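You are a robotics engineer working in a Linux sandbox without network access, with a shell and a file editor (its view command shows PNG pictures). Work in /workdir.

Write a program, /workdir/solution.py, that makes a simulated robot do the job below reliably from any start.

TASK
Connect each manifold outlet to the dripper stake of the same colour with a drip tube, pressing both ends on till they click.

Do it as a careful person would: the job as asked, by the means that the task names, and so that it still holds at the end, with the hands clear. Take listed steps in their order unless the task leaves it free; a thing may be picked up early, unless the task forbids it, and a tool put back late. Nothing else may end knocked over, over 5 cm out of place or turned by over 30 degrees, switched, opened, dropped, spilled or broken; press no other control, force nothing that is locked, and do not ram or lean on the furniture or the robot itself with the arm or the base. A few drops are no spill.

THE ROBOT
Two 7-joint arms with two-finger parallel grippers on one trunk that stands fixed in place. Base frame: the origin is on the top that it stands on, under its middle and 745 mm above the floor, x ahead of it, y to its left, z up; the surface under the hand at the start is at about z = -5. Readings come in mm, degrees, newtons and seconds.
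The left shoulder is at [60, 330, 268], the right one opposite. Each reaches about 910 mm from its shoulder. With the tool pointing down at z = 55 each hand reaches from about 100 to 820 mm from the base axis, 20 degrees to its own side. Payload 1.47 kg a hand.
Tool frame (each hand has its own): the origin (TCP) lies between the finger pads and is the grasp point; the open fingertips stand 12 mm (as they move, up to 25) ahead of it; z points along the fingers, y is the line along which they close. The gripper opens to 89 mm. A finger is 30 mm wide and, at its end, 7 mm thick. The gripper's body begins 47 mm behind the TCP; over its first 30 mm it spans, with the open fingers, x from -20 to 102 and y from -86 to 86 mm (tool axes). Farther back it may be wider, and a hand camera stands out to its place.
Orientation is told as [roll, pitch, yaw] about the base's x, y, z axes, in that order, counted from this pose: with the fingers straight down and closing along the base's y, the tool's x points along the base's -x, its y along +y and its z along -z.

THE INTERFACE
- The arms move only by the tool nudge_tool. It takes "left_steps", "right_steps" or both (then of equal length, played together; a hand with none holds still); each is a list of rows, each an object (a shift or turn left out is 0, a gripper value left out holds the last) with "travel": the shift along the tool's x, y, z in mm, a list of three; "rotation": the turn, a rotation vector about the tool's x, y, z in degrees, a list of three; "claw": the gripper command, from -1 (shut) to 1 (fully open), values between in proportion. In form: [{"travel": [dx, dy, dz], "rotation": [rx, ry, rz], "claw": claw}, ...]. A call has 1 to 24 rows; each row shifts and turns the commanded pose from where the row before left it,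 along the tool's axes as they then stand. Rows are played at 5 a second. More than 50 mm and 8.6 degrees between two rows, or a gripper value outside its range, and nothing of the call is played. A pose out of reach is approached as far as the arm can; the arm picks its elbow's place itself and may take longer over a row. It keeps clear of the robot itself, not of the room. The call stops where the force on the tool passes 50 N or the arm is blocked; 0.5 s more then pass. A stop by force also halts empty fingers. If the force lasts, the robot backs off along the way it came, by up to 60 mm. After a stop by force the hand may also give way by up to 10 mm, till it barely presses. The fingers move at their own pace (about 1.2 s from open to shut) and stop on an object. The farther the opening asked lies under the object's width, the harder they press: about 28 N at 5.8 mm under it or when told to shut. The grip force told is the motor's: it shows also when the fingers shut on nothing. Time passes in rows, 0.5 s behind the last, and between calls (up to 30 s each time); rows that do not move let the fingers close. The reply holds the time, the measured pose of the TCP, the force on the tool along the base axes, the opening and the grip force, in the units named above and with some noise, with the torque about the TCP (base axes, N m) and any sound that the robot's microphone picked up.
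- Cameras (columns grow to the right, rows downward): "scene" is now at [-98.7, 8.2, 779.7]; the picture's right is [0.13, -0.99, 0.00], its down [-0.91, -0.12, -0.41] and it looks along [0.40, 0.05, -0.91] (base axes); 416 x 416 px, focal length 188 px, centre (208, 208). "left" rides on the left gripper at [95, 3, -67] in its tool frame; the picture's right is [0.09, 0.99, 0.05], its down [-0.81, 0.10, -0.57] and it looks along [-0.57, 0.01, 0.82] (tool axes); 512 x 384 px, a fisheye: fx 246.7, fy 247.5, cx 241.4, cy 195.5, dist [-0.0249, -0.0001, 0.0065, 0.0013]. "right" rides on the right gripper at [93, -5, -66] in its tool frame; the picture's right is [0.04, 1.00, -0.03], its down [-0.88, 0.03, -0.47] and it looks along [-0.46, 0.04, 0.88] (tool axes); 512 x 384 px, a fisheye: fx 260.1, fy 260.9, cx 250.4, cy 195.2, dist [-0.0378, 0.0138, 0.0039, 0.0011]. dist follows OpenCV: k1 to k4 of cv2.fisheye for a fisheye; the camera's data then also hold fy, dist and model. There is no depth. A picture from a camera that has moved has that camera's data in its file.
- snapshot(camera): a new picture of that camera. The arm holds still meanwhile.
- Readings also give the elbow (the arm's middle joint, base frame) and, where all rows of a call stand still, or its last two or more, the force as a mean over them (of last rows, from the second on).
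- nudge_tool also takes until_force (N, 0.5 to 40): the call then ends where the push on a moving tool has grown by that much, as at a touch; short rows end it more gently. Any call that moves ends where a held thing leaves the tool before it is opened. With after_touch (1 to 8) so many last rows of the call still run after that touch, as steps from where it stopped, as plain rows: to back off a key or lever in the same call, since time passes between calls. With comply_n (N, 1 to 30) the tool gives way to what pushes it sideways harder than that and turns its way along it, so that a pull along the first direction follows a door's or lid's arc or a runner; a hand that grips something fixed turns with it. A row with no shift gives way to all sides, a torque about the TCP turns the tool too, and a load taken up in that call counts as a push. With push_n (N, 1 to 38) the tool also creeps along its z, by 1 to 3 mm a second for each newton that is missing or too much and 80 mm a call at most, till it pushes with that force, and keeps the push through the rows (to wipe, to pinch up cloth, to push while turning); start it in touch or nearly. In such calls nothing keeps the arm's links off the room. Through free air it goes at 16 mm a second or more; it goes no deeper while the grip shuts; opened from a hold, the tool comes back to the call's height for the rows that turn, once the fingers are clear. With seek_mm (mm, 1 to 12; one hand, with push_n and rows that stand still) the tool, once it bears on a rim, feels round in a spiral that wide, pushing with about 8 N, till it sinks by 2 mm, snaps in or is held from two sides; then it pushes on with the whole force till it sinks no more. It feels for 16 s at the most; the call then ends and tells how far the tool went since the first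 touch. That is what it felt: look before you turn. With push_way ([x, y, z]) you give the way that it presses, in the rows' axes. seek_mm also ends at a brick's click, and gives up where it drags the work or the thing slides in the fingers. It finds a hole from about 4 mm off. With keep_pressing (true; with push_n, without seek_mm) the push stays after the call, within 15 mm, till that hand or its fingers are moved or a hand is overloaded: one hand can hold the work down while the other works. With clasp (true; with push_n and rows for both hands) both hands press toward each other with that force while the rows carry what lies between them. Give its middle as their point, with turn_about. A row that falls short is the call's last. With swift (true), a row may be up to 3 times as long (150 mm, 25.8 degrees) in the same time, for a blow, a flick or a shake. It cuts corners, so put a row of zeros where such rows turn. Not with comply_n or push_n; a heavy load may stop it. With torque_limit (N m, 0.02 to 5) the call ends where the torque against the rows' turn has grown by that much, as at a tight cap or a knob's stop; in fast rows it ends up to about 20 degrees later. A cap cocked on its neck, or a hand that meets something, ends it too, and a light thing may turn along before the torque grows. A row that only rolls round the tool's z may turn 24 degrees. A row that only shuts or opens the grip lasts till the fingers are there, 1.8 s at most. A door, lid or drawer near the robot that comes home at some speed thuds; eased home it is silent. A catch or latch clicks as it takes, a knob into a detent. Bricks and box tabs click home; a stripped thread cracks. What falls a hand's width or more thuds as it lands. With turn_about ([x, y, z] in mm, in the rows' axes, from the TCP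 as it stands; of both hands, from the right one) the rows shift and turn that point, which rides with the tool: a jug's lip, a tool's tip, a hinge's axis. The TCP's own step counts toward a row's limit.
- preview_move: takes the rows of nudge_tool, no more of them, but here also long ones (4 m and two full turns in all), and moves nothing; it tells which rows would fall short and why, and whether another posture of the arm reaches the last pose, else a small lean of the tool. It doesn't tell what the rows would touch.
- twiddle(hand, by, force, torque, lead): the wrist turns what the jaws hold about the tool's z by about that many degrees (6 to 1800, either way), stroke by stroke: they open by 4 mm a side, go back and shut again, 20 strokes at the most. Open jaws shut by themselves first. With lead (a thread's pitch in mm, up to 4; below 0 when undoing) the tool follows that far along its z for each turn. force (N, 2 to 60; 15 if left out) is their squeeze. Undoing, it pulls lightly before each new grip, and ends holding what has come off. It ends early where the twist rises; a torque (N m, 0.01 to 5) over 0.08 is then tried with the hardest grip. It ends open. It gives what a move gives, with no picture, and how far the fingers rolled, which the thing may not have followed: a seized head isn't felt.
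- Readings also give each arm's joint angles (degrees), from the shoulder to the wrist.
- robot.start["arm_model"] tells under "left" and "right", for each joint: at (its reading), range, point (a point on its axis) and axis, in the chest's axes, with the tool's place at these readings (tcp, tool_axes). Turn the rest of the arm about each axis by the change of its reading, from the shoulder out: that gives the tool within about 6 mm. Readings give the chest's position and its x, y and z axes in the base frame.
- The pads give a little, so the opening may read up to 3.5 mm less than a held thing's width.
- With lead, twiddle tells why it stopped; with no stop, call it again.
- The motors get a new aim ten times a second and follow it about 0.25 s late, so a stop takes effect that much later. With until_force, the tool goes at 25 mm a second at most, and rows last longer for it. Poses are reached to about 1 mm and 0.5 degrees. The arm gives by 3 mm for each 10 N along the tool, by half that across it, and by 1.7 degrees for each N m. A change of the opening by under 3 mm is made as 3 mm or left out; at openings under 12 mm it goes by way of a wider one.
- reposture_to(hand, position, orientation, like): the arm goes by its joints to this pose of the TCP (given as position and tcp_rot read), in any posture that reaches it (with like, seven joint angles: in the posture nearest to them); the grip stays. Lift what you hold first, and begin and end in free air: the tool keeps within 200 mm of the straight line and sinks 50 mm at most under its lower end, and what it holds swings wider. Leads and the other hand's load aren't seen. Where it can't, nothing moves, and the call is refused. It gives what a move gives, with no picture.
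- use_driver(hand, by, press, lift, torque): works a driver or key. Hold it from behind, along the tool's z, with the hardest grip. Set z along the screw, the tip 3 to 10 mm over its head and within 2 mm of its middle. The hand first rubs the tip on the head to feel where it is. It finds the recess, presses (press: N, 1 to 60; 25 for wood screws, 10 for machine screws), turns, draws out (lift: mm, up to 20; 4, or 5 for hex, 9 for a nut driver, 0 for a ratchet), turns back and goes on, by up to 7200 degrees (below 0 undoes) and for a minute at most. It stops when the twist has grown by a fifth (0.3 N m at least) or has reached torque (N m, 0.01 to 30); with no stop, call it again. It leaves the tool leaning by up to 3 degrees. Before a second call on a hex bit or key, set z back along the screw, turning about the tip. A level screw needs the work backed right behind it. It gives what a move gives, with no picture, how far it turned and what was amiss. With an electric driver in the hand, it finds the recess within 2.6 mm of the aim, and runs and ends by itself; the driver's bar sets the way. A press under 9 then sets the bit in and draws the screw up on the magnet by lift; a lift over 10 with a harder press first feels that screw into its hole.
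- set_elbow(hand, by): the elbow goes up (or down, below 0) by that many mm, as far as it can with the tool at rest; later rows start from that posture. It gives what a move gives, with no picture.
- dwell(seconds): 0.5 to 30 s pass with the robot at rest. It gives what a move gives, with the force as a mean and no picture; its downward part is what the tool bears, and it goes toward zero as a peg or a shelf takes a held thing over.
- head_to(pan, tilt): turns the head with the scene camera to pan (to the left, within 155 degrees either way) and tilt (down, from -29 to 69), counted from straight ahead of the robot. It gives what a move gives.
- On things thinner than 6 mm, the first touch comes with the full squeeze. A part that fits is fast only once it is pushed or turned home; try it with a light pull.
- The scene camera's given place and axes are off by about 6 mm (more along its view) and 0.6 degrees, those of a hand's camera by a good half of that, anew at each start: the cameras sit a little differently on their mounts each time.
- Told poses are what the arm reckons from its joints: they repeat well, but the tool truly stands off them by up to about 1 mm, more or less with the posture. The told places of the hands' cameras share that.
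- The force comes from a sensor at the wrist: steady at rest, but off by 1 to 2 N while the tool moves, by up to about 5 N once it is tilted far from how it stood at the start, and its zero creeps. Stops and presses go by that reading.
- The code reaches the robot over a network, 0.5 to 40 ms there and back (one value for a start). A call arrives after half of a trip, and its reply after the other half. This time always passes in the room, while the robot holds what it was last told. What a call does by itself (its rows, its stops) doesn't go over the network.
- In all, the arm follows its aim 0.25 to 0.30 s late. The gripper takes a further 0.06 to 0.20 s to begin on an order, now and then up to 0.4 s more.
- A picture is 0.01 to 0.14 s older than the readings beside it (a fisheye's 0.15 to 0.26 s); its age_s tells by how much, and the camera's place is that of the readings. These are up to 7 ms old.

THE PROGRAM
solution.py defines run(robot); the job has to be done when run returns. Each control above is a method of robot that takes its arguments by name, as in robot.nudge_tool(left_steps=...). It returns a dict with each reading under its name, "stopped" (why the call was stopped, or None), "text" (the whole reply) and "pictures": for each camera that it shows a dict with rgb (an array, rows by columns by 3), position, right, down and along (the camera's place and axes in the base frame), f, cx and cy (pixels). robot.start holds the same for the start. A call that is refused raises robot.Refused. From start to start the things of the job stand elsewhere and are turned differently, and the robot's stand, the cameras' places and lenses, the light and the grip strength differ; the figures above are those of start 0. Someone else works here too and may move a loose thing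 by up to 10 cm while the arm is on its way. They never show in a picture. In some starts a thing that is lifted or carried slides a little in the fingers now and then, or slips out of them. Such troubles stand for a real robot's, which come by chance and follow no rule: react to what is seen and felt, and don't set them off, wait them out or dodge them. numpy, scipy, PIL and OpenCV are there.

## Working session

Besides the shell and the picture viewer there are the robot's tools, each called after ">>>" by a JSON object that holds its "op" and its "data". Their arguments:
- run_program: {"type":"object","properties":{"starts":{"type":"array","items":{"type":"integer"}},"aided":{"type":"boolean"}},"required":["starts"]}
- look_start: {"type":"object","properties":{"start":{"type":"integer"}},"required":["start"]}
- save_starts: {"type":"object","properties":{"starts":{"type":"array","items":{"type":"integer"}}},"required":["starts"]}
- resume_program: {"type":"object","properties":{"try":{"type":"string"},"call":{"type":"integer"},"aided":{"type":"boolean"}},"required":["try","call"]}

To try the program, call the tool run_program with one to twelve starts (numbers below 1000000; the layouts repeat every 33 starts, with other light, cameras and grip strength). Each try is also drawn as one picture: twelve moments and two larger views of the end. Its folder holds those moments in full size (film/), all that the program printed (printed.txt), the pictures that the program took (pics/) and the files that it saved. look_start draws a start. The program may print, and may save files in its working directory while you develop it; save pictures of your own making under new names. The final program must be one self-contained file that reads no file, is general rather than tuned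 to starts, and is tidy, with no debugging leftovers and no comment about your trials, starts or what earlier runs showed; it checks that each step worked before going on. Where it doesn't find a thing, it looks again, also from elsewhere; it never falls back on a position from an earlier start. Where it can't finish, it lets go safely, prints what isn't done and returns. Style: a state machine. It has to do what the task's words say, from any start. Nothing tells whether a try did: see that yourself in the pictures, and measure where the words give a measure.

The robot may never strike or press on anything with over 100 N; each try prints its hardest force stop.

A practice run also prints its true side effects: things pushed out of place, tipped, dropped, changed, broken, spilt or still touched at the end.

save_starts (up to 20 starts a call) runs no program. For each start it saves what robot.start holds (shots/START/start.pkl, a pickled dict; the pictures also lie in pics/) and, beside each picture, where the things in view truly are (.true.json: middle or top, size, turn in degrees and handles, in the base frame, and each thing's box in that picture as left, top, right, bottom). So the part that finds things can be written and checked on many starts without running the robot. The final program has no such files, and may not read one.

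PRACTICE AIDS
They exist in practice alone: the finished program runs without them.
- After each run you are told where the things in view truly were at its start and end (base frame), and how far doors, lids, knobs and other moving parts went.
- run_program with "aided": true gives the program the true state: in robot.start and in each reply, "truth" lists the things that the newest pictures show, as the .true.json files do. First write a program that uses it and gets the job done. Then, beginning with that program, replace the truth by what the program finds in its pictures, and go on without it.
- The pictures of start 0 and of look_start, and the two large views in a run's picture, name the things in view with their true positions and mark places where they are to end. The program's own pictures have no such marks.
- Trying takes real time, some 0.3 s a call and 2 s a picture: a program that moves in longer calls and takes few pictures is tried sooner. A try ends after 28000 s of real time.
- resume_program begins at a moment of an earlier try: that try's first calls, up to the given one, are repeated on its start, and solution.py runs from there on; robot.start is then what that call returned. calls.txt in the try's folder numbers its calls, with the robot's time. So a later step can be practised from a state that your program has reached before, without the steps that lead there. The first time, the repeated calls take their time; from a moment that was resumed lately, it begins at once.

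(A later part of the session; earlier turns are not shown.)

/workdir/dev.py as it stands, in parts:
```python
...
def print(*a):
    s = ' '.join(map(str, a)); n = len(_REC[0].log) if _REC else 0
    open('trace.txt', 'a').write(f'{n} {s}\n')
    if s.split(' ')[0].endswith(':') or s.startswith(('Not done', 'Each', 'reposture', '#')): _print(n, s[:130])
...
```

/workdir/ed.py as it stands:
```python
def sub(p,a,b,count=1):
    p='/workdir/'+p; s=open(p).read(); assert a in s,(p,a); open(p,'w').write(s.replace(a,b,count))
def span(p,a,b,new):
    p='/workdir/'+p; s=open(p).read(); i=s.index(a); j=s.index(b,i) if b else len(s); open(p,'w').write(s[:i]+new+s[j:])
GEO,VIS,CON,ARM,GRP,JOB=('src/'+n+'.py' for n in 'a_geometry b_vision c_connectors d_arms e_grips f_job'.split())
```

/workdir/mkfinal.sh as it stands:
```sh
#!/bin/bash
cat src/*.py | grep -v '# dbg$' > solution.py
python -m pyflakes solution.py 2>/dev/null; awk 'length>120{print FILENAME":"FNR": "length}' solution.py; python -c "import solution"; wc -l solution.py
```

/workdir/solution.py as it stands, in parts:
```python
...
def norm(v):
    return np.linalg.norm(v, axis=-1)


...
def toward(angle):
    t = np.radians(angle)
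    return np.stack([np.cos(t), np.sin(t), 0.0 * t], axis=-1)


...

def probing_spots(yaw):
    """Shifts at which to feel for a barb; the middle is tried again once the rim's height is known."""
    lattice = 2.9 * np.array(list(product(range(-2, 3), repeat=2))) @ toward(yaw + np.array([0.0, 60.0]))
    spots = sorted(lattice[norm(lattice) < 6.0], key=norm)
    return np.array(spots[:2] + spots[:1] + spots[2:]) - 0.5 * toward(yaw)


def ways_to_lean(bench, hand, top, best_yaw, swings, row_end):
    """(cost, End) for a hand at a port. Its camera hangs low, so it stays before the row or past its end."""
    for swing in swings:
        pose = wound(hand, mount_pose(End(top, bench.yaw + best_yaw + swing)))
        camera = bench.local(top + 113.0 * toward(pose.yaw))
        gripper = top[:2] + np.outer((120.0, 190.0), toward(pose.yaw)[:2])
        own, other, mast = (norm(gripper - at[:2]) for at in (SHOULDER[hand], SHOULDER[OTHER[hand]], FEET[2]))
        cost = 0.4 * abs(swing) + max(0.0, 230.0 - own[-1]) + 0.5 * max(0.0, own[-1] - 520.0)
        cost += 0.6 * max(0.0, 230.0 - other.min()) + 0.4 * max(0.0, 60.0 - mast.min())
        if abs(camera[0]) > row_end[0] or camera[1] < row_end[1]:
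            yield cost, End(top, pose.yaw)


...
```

```bash
cd /workdir && python - <<'E'
import sys; sys.path.insert(0,'/workdir')
from ed import *
span(GRP,'def probing_spots','def ways_to_lean(','''def probing_spots(yaw):
    """Shifts at which to feel for a barb, most of them along the jaws, where a grip is least exact."""
    lattice = [2.8 * np.array([i + j / 2, 0.866 * j]) for i, j in product(range(-4, 5), range(-2, 3))]
    spots = sorted(lattice, key=lambda spot: norm(spot * [1.0, 1.6]))[:21]
    spots.insert(2, spots[0])           # the middle again, once the height of the rim is known
    return (np.array(spots) - [0.5, 0.0]) @ toward(yaw + np.array([0.0, 90.0]))


''')
E
./mkfinal.sh; python -c "
from solution import *
print(probing_spots(0.)[:,:2].round(1).tolist())"; cat src/b_vision.py; sed -n '1,/^def hanging_connector/p' src/c_connectors.py
```

```text
1588 solution.py
[[-0.5, 0.0], [-3.3, 0.0], [-0.5, 0.0], [2.3, 0.0], [-1.9, 2.4], [-1.9, -2.4], [0.9, 2.4], [0.9, -2.4], [-6.1, 0.0], [5.1, 0.0], [-4.7, 2.4], [-4.7, -2.4], [3.7, 2.4], [3.7, -2.4], [-0.5, 4.8], [-0.5, -4.8], [-7.5, 2.4], [-7.5, -2.4], [6.5, 2.4], [6.5, -2.4], [-3.3, 4.8], [-3.3, -4.8]]
# ---------------------------------------------------------------- pictures

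class View:
    """A hand camera's picture. `mounting` is how that camera sits off its told place."""

    def __init__(self, picture, mounting, tool, opening):
        self.rgb = cv2.GaussianBlur(np.asarray(picture["rgb"], np.float32), (0, 0), 0.6)
        self.rgb *= 195.0 / max(np.percentile(self.rgb.mean(axis=-1), 95), 1.0)       # evens out the exposure
        self.told_p = np.array(picture["position"], float)
        self.told_R = np.column_stack([picture["right"], picture["down"], picture["along"]])
        self.focal = np.array([picture["f"], picture["fy"]])
        self.centre = np.array([picture["cx"], picture["cy"]])
        self.lens = np.r_[picture["dist"][::-1], 1.0]
        self.mounting, self.tool, self.opening = mounting, tool, opening
        self.remount()

    def remount(self):
        self.p = self.told_p + self.told_R @ self.mounting[:3]
        self.R = self.told_R @ turn(self.mounting[3:])

    def project(self, points):
        q = (points - self.p) @ self.R
        off_axis = np.arctan2(norm(q[..., :2]), q[..., 2])
        bent = off_axis * np.polyval(self.lens, np.minimum(off_axis, 1.3) ** 2)
        return unit(q[..., :2]) * bent[..., None] * self.focal + self.centre

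    def rays(self, pixels):
        m = (pixels - self.centre) / self.focal
        off_axis = bent = norm(m)[..., None]
        for _ in range(8):
            off_axis = bent / np.polyval(self.lens, off_axis ** 2)
        return np.concatenate([unit(m) * np.sin(off_axis), np.cos(off_axis)], axis=-1) @ self.R.T

    def pixels_per_mm(self, point):
        return self.focal[0] / norm(point - self.p)

    def shows(self, points):
        """Whether the points lie in the picture and not behind the camera's own gripper."""
        pixels = self.project(points)
        size = np.array(self.rgb.shape[1::-1])
        shown = np.all((pixels > 2) & (pixels < size - 3), axis=-1)
        shown &= norm(pixels - self.centre) < 0.5 * size[0]
        eye, q = (self.p - self.tool.p) @ self.tool.R, (points - self.tool.p) @ self.tool.R
        for x in (17.0, 0.0, -17.0):
            share = (eye[0] - x) / np.maximum(eye[0] - q[..., 0], 1e-6)
            cut = eye + share[..., None] * (q - eye)
            out, z = np.abs(cut[..., 1]) - self.opening / 2, cut[..., 2]
            finger = (z < FINGERTIP + 3) & (out > -3) & (out < 18)
            linkage = (z < -10) & (out > -8) & (out < 60)
            shown &= ~((share < 1) & (finger | linkage | (z < -48)))
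        return shown

    def at(self, image, points):
        return sample(image, self.project(points))


def sample(image, pixels):
    """Bilinear values of an image at an array of (column, row) places."""
    flat = np.asarray(pixels, np.float32).reshape(-1, 2)
    padded = np.vstack([flat, np.zeros((1024 - len(flat) % 1024, 2), np.float32)])
    values = cv2.remap(image, padded.reshape(-1, 1024, 2), None, cv2.INTER_LINEAR)
    return values.reshape(len(padded), -1)[:len(flat)].reshape(np.shape(pixels)[:-1] + image.shape[2:])


def ramp(value, low, high):
    return np.clip((value - low) / (high - low), 0.0, 1.0)


def chroma(rgb):
    return (rgb + 4.0) / (rgb + 4.0).sum(axis=-1, keepdims=True)


def level_grid(centre, half, pitch, z):
    ticks = np.arange(-half, half + 0.1, pitch)
    x, y = np.meshgrid(centre[0] + ticks, centre[1] + ticks)
    return np.stack([x, y, np.full_like(x, z)], axis=-1)


Outline = namedtuple("Outline", "radial axial pixels normals")


def cylinder_outline(view, centre, axis, radius, half):
    """Points on a cylinder's outline, as offsets from its middle and as pixels with normals."""
    to_eye = view.p - centre
    facing = to_eye - (to_eye @ axis) * axis
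    grazing = np.arccos(min(1.0, radius / max(norm(facing), 1e-6)))
    around = np.radians(np.arange(-172.5, 180.0, 15.0))
    spots = []
    for end in (-1, 1):
        face_shown = end * (to_eye @ axis) > half
        spots += [(phi, end) for phi in around if (abs(phi) > grazing) == face_shown]
    if 2 * half * norm(facing) / norm(to_eye) * view.pixels_per_mm(centre) > 4:
        spots += list(product((-grazing, grazing), np.linspace(-0.8, 0.8, round(half * 0.7))))
    phi, axial = np.array(spots).T
    radial = np.outer(np.cos(phi), unit(facing)) + np.outer(np.sin(phi), np.cross(axis, unit(facing)))
    points = centre + radius * radial + half * np.outer(axial, axis)
    tangents = np.where(np.abs(axial)[:, None] == 1, np.cross(axis, radial), axis)
    pixels = view.project(points)
    normals = unit((view.project(points + 0.1 * tangents) - pixels)[:, ::-1] * [1, -1])
    normals *= np.sign(np.sum(normals * (pixels - view.project(centre)), axis=1))[:, None]
    return Outline(radial, axial, pixels, normals)


def snap_to_edges(view, outline, reach, likeness):
    """Shifts outline points along their normals to where the object's colour ends."""
    offsets = np.arange(-reach - 2.5, reach + 2.6, 0.5)
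    colours = sample(view.rgb, outline.pixels[:, None] + offsets[:, None] * outline.normals[:, None])
    like = likeness(colours)
    step = norm(colours[:, 6:-2] - colours[:, 2:-6])
    score = np.sqrt(step) * like[:, :-8] * (1.0 - 0.8 * like[:, 8:])
    best = 1 + np.argmax((score * np.exp(-0.3 * (offsets[4:-4] / reach) ** 2))[:, 1:-1], axis=1)
    each = np.arange(len(best))
    for _ in range(3):
        uphill = np.argmax([step[each, best + i] for i in (-1, 0, 1)], axis=0) - 1
        best = np.clip(best + uphill, 1, step.shape[1] - 2)
    before, peak, after = (step[each, best + i] for i in (-1, 0, 1))
    shift = offsets[4:-4][best] + 0.25 * (after - before) / np.maximum(2 * peak - before - after, 1e-3)
    good = (peak >= np.maximum(before, after)) & (peak > 7) & (score[each, best] > 0.7)
    pixels = outline.pixels + shift[:, None] * outline.normals
    return Outline(outline.radial[good], outline.axial[good], pixels[good], outline.normals[good])


def edge_errors(view, edges, centre, axis, radius, half):
    points = centre + radius * edges.radial + half * np.outer(edges.axial, axis)
    return np.sum((view.project(points) - edges.pixels) * edges.normals, axis=1)


# ---------------------------------------------------------------- outlets and stakes

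PAIRS = 5
COLLAR_RADIUS, COLLAR_HALF = 12.0, 6.0
OUTLET_HEIGHT, STAKE_HEIGHT = 54.0, 95.0        # collar tops over the bench, roughly
BARB = 12.0                                     # stands on each collar
STRIP = 230.0                                   # from the stakes to the bare strip behind the planter


def disc_rows(view, height, pitches):
    """Rows of evenly spaced, plainly coloured discs at a height, as (score, places), best first."""
    grid = level_grid(view.tool.p, 400.0, 2.0, height)
    lab = cv2.cvtColor(view.at(view.rgb, grid) / 255.0, cv2.COLOR_RGB2Lab) * np.float32([0.8, 1, 1])

    def ring(radius):
        steps = np.round(toward(np.arange(0.0, 360.0, 30.0))[:, :2] * radius / 2.0).astype(int)
        return np.array([np.roll(lab, step, axis=(0, 1)) for step in steps])

    inner = ring(8.0)
    colour = np.median(inner, axis=0)
    disc = ramp(norm(inner - colour), 30, 12).mean(0) * ramp(norm(ring(18.0) - colour), 12, 28).mean(0) ** 2
    disc = cv2.GaussianBlur(disc * ramp(norm(colour), 35, 50) * view.shows(grid), (0, 0), 0.8)
    nearby = ndimage.maximum_filter(disc, 5)
    peaks = np.argwhere((disc == ndimage.maximum_filter(disc, 9)) & (disc > 0.15))
    rows = []
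    for first, last in combinations(sorted(peaks, key=lambda peak: -peak[0]), 2):
        if pitches[0] < 2.0 * norm(last - first) / (PAIRS - 1) < pitches[1]:
            cells = tuple(np.round(np.linspace(first, last, PAIRS)).astype(int).T)
            rows.append((np.sqrt(nearby[cells]).mean(), grid[cells]))
    return sorted(rows, key=lambda row: -row[0])[:8]


def find_ports(view):
    """Rough tops of the outlets, then of the stakes, each row from left to right; or None."""
    found, best = None, 0.55
    for (score_a, outlets), (score_b, stakes) in product(disc_rows(view, OUTLET_HEIGHT - 6, (41, 59)),
                                                         disc_rows(view, STAKE_HEIGHT - 6, (62, 88))):
        parallel = angle_between(outlets[0] - outlets[-1], stakes[0] - stakes[-1]) < 15
        apart = (stakes - outlets).mean(axis=0)[:2]
        facing = abs(heading(stakes[0] - stakes[-1]) - 90) < 45 and abs(heading(apart)) < 45
        if parallel and facing and 90 < norm(apart) < 160 and score_a * score_b > best ** 2:
            found, best = np.vstack([outlets, stakes]), np.sqrt(score_a * score_b)
    return found


def collar_colour(view, top):
    return np.median(view.at(view.rgb, top + 8.0 * toward(np.arange(0.0, 360.0, 15.0))), axis=0)


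def collar_edges(view, top, colour, radius, half, reach):
    def likeness(rgb):
        return ramp(norm(chroma(rgb) - chroma(colour)), 0.2, 0.08) * ramp(norm(rgb) / norm(colour), 0.3, 0.5)

    return snap_to_edges(view, cylinder_outline(view, top - half * UP, UP, radius, half), reach, likeness)


def unevenness(tops):
    return np.diff(tops.reshape(2, PAIRS, 3), 2, axis=1)


def adjust_ports(views, tops, colours):
    """Fits the collars and the cameras' mountings to all views; returns tops and scatter (px)."""
    sizes = np.array([[COLLAR_RADIUS, COLLAR_HALF]] * 2)
    start = np.r_[np.zeros(12), sizes.ravel(), tops.ravel()]
    spread = np.r_[np.tile([3.0] * 3 + [0.4] * 3, 2), [1.0] * 4, [30.0] * tops.size]

    def unpack(x):
        for hand, mounting in zip(HANDS, x[:12].reshape(2, 6)):
            for view in views[hand]:
                view.mounting[:] = mounting
                view.remount()
        return x[16:].reshape(-1, 3), np.repeat(x[12:16].reshape(2, 2), PAIRS, axis=0)

    def errors(x, sightings):
        places, size = unpack(x)
        parts = [(x - start) / spread, 3.0 * unevenness(places).ravel()]
        for view, port, edges in sightings:
            radius, half = size[port, :1], size[port, 1:]
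            parts.append(edge_errors(view, edges, places[port] - half * UP, UP, radius, half))
        return np.concatenate(parts)

    x = start
    for reach in (9.0, 6.0, 4.0, 2.5, 2.0):
        places, size = unpack(x)
        sightings = []
        for hand in HANDS:
            for view in views[hand]:
                shown = np.flatnonzero(view.shows(places))
                seen = [collar_edges(view, places[i], colours[hand][i], *size[i], reach) for i in shown]
                if seen:
                    port = np.repeat(shown, [len(edges.axial) for edges in seen])
                    sightings.append((view, port, Outline(*map(np.concatenate, zip(*seen)))))
        fit = least_squares(errors, x, args=(sightings,), loss="soft_l1", f_scale=reach / 5, max_nfev=12)
        x = fit.x
    return unpack(x)[0], float(np.median(np.abs(fit.fun[len(x):])))


def pair_by_colour(colours):
    """For each stake the outlet of its colour, and the worst mismatch among the pairs."""
    shades = [chroma(np.array(seen)) for seen in colours.values()]
    cost = np.mean([norm(shade[PAIRS:, None] - shade[None, :PAIRS]) for shade in shades], axis=0)
    stakes, outlets = linear_sum_assignment(cost)
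    return outlets, cost[stakes, outlets].max()


class Bench:
    """The fixed things. u runs leftward along the stakes, v from them towards the plants."""

    # Middle and half size in u and v, and height: planter, flowers, stakes, the manifold's
    # board and pipe, the room that fitted tubes take, the plants in the corners, the fence.
    BOXES = np.array([(0, 42, 212, 70, 62), (0, 65, 185, 38, 125), (0, 0, 162, 13, 135),
                      (0, -117, 170, 30, 14), (0, -117, 148, 20, 50), (0, -60, 115, 70, 130),
                      (527, 301, 90, 90, 295), (-531, 301, 90, 90, 235), (0, 440, 700, 50, 300)])

    def __init__(self, tops):
        self.outlets, self.stakes = tops[:PAIRS], tops[PAIRS:]
        self.z = self.outlets[:, 2].mean() - OUTLET_HEIGHT
        self.origin = at_height(self.stakes.mean(axis=0), self.z)
        self.yaw = heading(self.stakes[0] - self.stakes[-1]) - 90.0
        self.u, self.v = toward(self.yaw + 90.0), toward(self.yaw)
        self.axes = np.array([self.u, self.v, UP])
        self.ahead = np.clip(-self.origin[1], -100.0, 100.0)        # a u that both arms reach well

    def point(self, u, v, height):
        return self.origin + np.array([u, v, height]) @ self.axes

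    def local(self, points):
        return (points - self.origin) @ self.axes.T

    def clearance(self, points):
        """Distance of the points from the things on the bench and from the robot's feet."""
        q = self.local(points)[..., None, :]
        beside = np.abs(q[..., :2] - self.BOXES[:, :2]) - self.BOXES[:, 2:4]
        out = np.concatenate([beside, q[..., 2:] - self.BOXES[:, 4:]], axis=-1)
        boxes = norm(np.maximum(out, 0.0)) + np.minimum(out.max(axis=-1), 0.0)
        feet = norm(points[..., None, :2] - FEET[:, :2]) - FEET[:, 2]
        return np.minimum(boxes.min(axis=-1), feet.min(axis=-1))

    def in_sight(self, view, points):
        """Whether points on the bench top are in the picture with nothing fixed before them."""
        slant = (view.p - points) / (view.p[2] - points[..., 2:])
        free = np.all(np.abs(self.local(points)[..., :2]) < (630, 390), axis=-1) & view.shows(points)
        for rise, margin in ((0.0, 0.0), (45.0, -6.0), (105.0, -6.0)):
            free &= self.clearance(points + rise * slant) > margin
        for top in np.vstack([self.outlets, self.stakes]):
            free &= norm(np.cross(unit(slant), top + 18.0 * UP - view.p)) > 22.0
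        return free


# ---------------------------------------------------------------- connectors

BODY_RADIUS, BODY_HALF = 8.2, 14.5              # the grey part; a black boot joins it to the tube
TUBE_RADIUS = 2.8

# mouth is the direction from the grey part's centre to its open end. With the tube's radius this
# stands for a stretch of tube, with none for the gap between two connectors; mouth points along it.
Connector = namedtuple("Connector", "centre mouth score radius", defaults=[1.0, BODY_RADIUS])


class Palette:
    """Tells connectors and tubes from wood, by how the bare bench looks in the same picture."""

    def __init__(self, view, bench):
        places = level_grid(bench.origin, 500.0, 20.0, bench.z)
        places = places[bench.in_sight(view, places)]
        self.view = view
        self.wood = np.median(view.at(view.rgb, places) if len(places) else view.rgb.reshape(-1, 3), axis=0)

    def brightness(self, rgb):
        return rgb.sum(axis=-1) / self.wood.sum()

    def bluer(self, rgb):
        return np.log((rgb + 6.0) / (self.wood + 6.0)) @ np.float32([-0.6, -0.4, 1.0])

    def grey(self, rgb):
        bluer = self.bluer(rgb)
        return ramp(bluer, 0.04, 0.10) * ramp(bluer, 0.75, 0.55) * ramp(self.brightness(rgb), 0.3, 0.42)

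    def black(self, rgb):
        return ramp(self.brightness(rgb), 0.7, 0.48)

    def connector_at(self, points):
        return np.mean(self.grey(self.view.at(self.view.rgb, points)) * self.view.shows(points)) > 0.4


class TopView:
    """A square of the bench as if seen from above, searched for lying things of a given radius."""

    HEADINGS = toward(np.arange(0.0, 360.0, 10.0))

    def __init__(self, view, bench, centre, half, radius):
        palette = Palette(view, bench)
        self.radius, self.grid = radius, level_grid(centre, half, 2.0, bench.z + radius)
        rgb, self.shown = view.at(view.rgb, self.grid), view.shows(self.grid)
        self.black = np.float32(palette.black(rgb) * self.shown)
        self.grey = np.float32(palette.grey(rgb) * self.shown) * (1 - self.black)
        shaded_wood = np.float32(ramp(np.abs(palette.bluer(rgb)), 0.12, 0.05))
        self.clutter = self.grey + self.black * (1 - 0.7 * shaded_wood)
        likely = cv2.blur(self.grey, (5, 5)) if radius == BODY_RADIUS else self.black
        steep = norm(view.p - self.grid) < 1.3 * (view.p[2] - bench.z) + 90.0
        cells = np.argwhere((likely > 0.5) & steep)
        self.cells = cells[bench.in_sight(view, self.grid[tuple(cells.T)])]

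    def share(self, image, along, across):
        """For each likely cell and each heading, the image's mean at these offsets."""
        a, b = np.array(list(product(along, across))).T
        offsets = a[:, None] * self.HEADINGS[:, None] + b[:, None] * np.cross(UP, self.HEADINGS)[:, None]
        return sample(image, self.cells[:, None, None, ::-1] + offsets[..., :2] / 2.0).mean(axis=-1)

    def flanks(self, image, along, across):
        left, right = self.share(image, along, [across]), self.share(image, along, [-across])
        return 0.82 * np.minimum(left, right) + 0.18 * np.maximum(left, right)

    def peaks(self, score, least):
        places, best, found = self.grid[tuple(self.cells.T)], score.max(axis=1), []
        for i in np.argsort(-best)[:np.sum(best > least)]:
            if all(norm(places[i] - other.centre) > 14.0 for other in found):
                near = norm(places - places[i]) < 7.0
                alike = self.HEADINGS @ self.HEADINGS[np.argmax(score[i])] > 0.5
                weight = np.maximum(score[near] - 0.8 * best[i], 0.0) * alike
                place = np.average(places[near], axis=0, weights=weight.sum(axis=1))
                found.append(Connector(place, unit(weight.sum(axis=0) @ self.HEADINGS), best[i], self.radius))
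        return found


def lying_connectors(view, bench, centre, half, lenient=False):
    """Connectors that lie on the bench within a square: grey oblongs with a black tail."""
    top = TopView(view, bench, centre, half, BODY_RADIUS)
    score = top.share(top.grey, (-12, -6, 0, 6, 12), (-5.5, 0, 5.5)) ** 2
    score *= (1 - top.flanks(top.grey, (-10, 0, 10), 14)) * (1 - 0.7 * top.share(top.grey, (21,), (-4, 4)))
    score *= top.share(ndimage.maximum_filter(top.black, 3), (-19, -24, -29, -34), (0,))
    score *= 0.5 + 0.55 * top.share(ndimage.maximum_filter(top.black + ~top.shown, 7), (-44, -52, -60), (0,))
    score *= 1 - top.flanks(top.clutter, (-24, -32, -40), 11)
    return top.peaks(score, 0.45 if lenient else 0.55)


def lying_stretches(view, bench, centre, half):
    """Stretches of tube that lie on the bench within a square: black lines with bare wood beside them."""
    top = TopView(view, bench, centre, half, TUBE_RADIUS)
    taken = ndimage.maximum_filter(top.black + ~top.shown, 3)
    bare = 1 - top.share(taken, (-16, -8, 0, 8, 16), (-18, -14, -10, 10, 14, 18))
    return top.peaks(top.share(top.black, (-16, -8, 0, 8, 16), (0,)) * bare ** 6, 0.55)


def narrow_gaps(connectors):
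    """The gaps between connectors that lie too close together for a finger."""
    return [Connector((a.centre + b.centre) / 2, unit(a.mouth + np.sign(a.mouth @ b.mouth) * b.mouth), radius=0.0)
            for a, b in combinations(connectors, 2) if norm(a.centre - b.centre) < 32.0]


def colour_gap(a, b):
    """How unlike two colours are; a change of hue counts for more than one of shade."""
    ratio = np.log((a + 10.0) / (b + 10.0))
    shade = ratio.mean(axis=-1, keepdims=True)
    return np.hypot(shade[..., 0], 3.0 * norm(ratio - shade))


def connector_match(view, centres, mouths, slack):
    """How well a picture shows a connector in each of these poses, to within `slack`; 0 to 1."""
    to_eye = view.p - centres
    aside = unit(np.cross(mouths, to_eye))
    front = np.cross(aside, mouths) * -np.sign(np.sum(to_eye * mouths, axis=-1, keepdims=True))

    def colours(along, across, radius=0.0):
        spots = [[centres + a * mouths + b * aside + np.sqrt(max(radius ** 2 - b ** 2, 0.0)) * front
                  for b in across] for a in along]
        return view.at(view.rgb, np.array(spots))

    def edge(inside, outside):
        gap = colour_gap(inside, outside)
        return (gap ** 2 / (gap ** 2 + 0.22 ** 2)).mean(axis=(0, 1))

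    along, sides = (-10.0, -3.5, 3.5, 10.0), np.array([-1.0, 1.0])
    body = colours(along, sides * (BODY_RADIUS - slack), BODY_RADIUS)
    flanks = edge(body, colours(along, sides * (BODY_RADIUS + slack)))
    plain = ramp(colour_gap(body[1:], body[:-1]).mean(axis=(0, 1)), 0.45, 0.08)
    lip = colours((BODY_HALF - slack - 6.0, BODY_HALF - slack, BODY_HALF + slack), (-4.0, 4.0), BODY_RADIUS)
    end = edge(lip[1:2], lip[2:]) * (1.0 - edge(lip[:1], lip[1:2]))
    tail = colours((-19.0, -25.0, -31.0), (-7.5, 0.0, 7.5)).sum(axis=-1)
    black = ramp(tail[:, 1] / (tail[:, ::2].min(axis=1) + 1.0), 1.0, 0.55).mean(axis=0)
    return flanks ** 2 * plain * (0.25 + 0.75 * end) * (0.25 + 0.75 * black)


def connector_edges(view, centre, mouth):
    aside = unit(np.cross(centre - view.p, mouth))
    own = view.at(view.rgb, np.array([centre + a * mouth + b * aside for a, b in product((0, 9), (-5, 0, 5))]))

    def likeness(rgb):
        return 0.3 + 0.7 * ramp(colour_gap(rgb[..., None, :], own).min(axis=-1), 0.5, 0.15)

    outline = cylinder_outline(view, centre, mouth, BODY_RADIUS, BODY_HALF)
    return snap_to_edges(view, outline, round(2.0 * view.pixels_per_mm(centre) + 0.3), likeness)


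def polish_connector(views, centre, mouth):
    """Lays a nearly right pose on the edges in the views."""
    def errors(x, sightings):
        R = turn(x[3:6])
        parts = [edge_errors(view, edges._replace(radial=edges.radial @ R.T), centre + x[:3], R @ mouth,
                             BODY_RADIUS + x[6], BODY_HALF + x[7]) for view, edges in zip(views, sightings)]
        return np.concatenate([x / ([4.0] * 3 + [10.0] * 3 + [0.4, 0.7])] + parts)

    for _ in range(3):
        sightings = [connector_edges(view, centre, mouth) for view in views]
        x = least_squares(errors, np.zeros(8), args=(sightings,), loss="cauchy", f_scale=0.7).x
        centre, mouth = centre + x[:3], turn(x[3:6]) @ mouth
    return centre, mouth


def fit_connector(views, guess, spread):
    """Closes in on the pose that matches all views; its score is that of the worst view."""
    draws = np.random.default_rng(0).normal(size=(700, 6))
    mean, scatter = np.r_[guess.centre, 20.0 * guess.mouth], spread * np.eye(6)
    for slack in np.linspace(3.0, 2.0, 6):
        poses = mean + np.vstack([draws, -draws]) @ scatter.T
        match = np.prod([connector_match(view, poses[:, :3], unit(poses[:, 3:]), slack) for view in views], axis=0)
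        best = poses[np.argsort(-match)[:60]]
        mean, scatter = best.mean(axis=0), np.linalg.cholesky(2.0 * np.cov(best.T) + 0.1 * np.eye(6))
    centre, mouth = polish_connector(views, mean[:3], unit(mean[3:]))
    return Connector(centre, mouth, min(float(connector_match(view, centre, mouth, 2.5)) for view in views))


def hanging_connector(views, near):
```

```bash
cd /workdir && rm -rf src_v7 && cp -r src src_v7 && ./mkfinal.sh && cp solution.py final_v7.py && grep -n "print(\|TRACE\|note(\|why(\|check(\|truth" solution.py
```

```text
1588 solution.py
1016:                print(f"{state.__name__}: {trouble}")
1582:            print(f"Not done: stake {stake + 1} from the left is not connected to its outlet.")
1584:            print("Each outlet is connected to its stake.")
```

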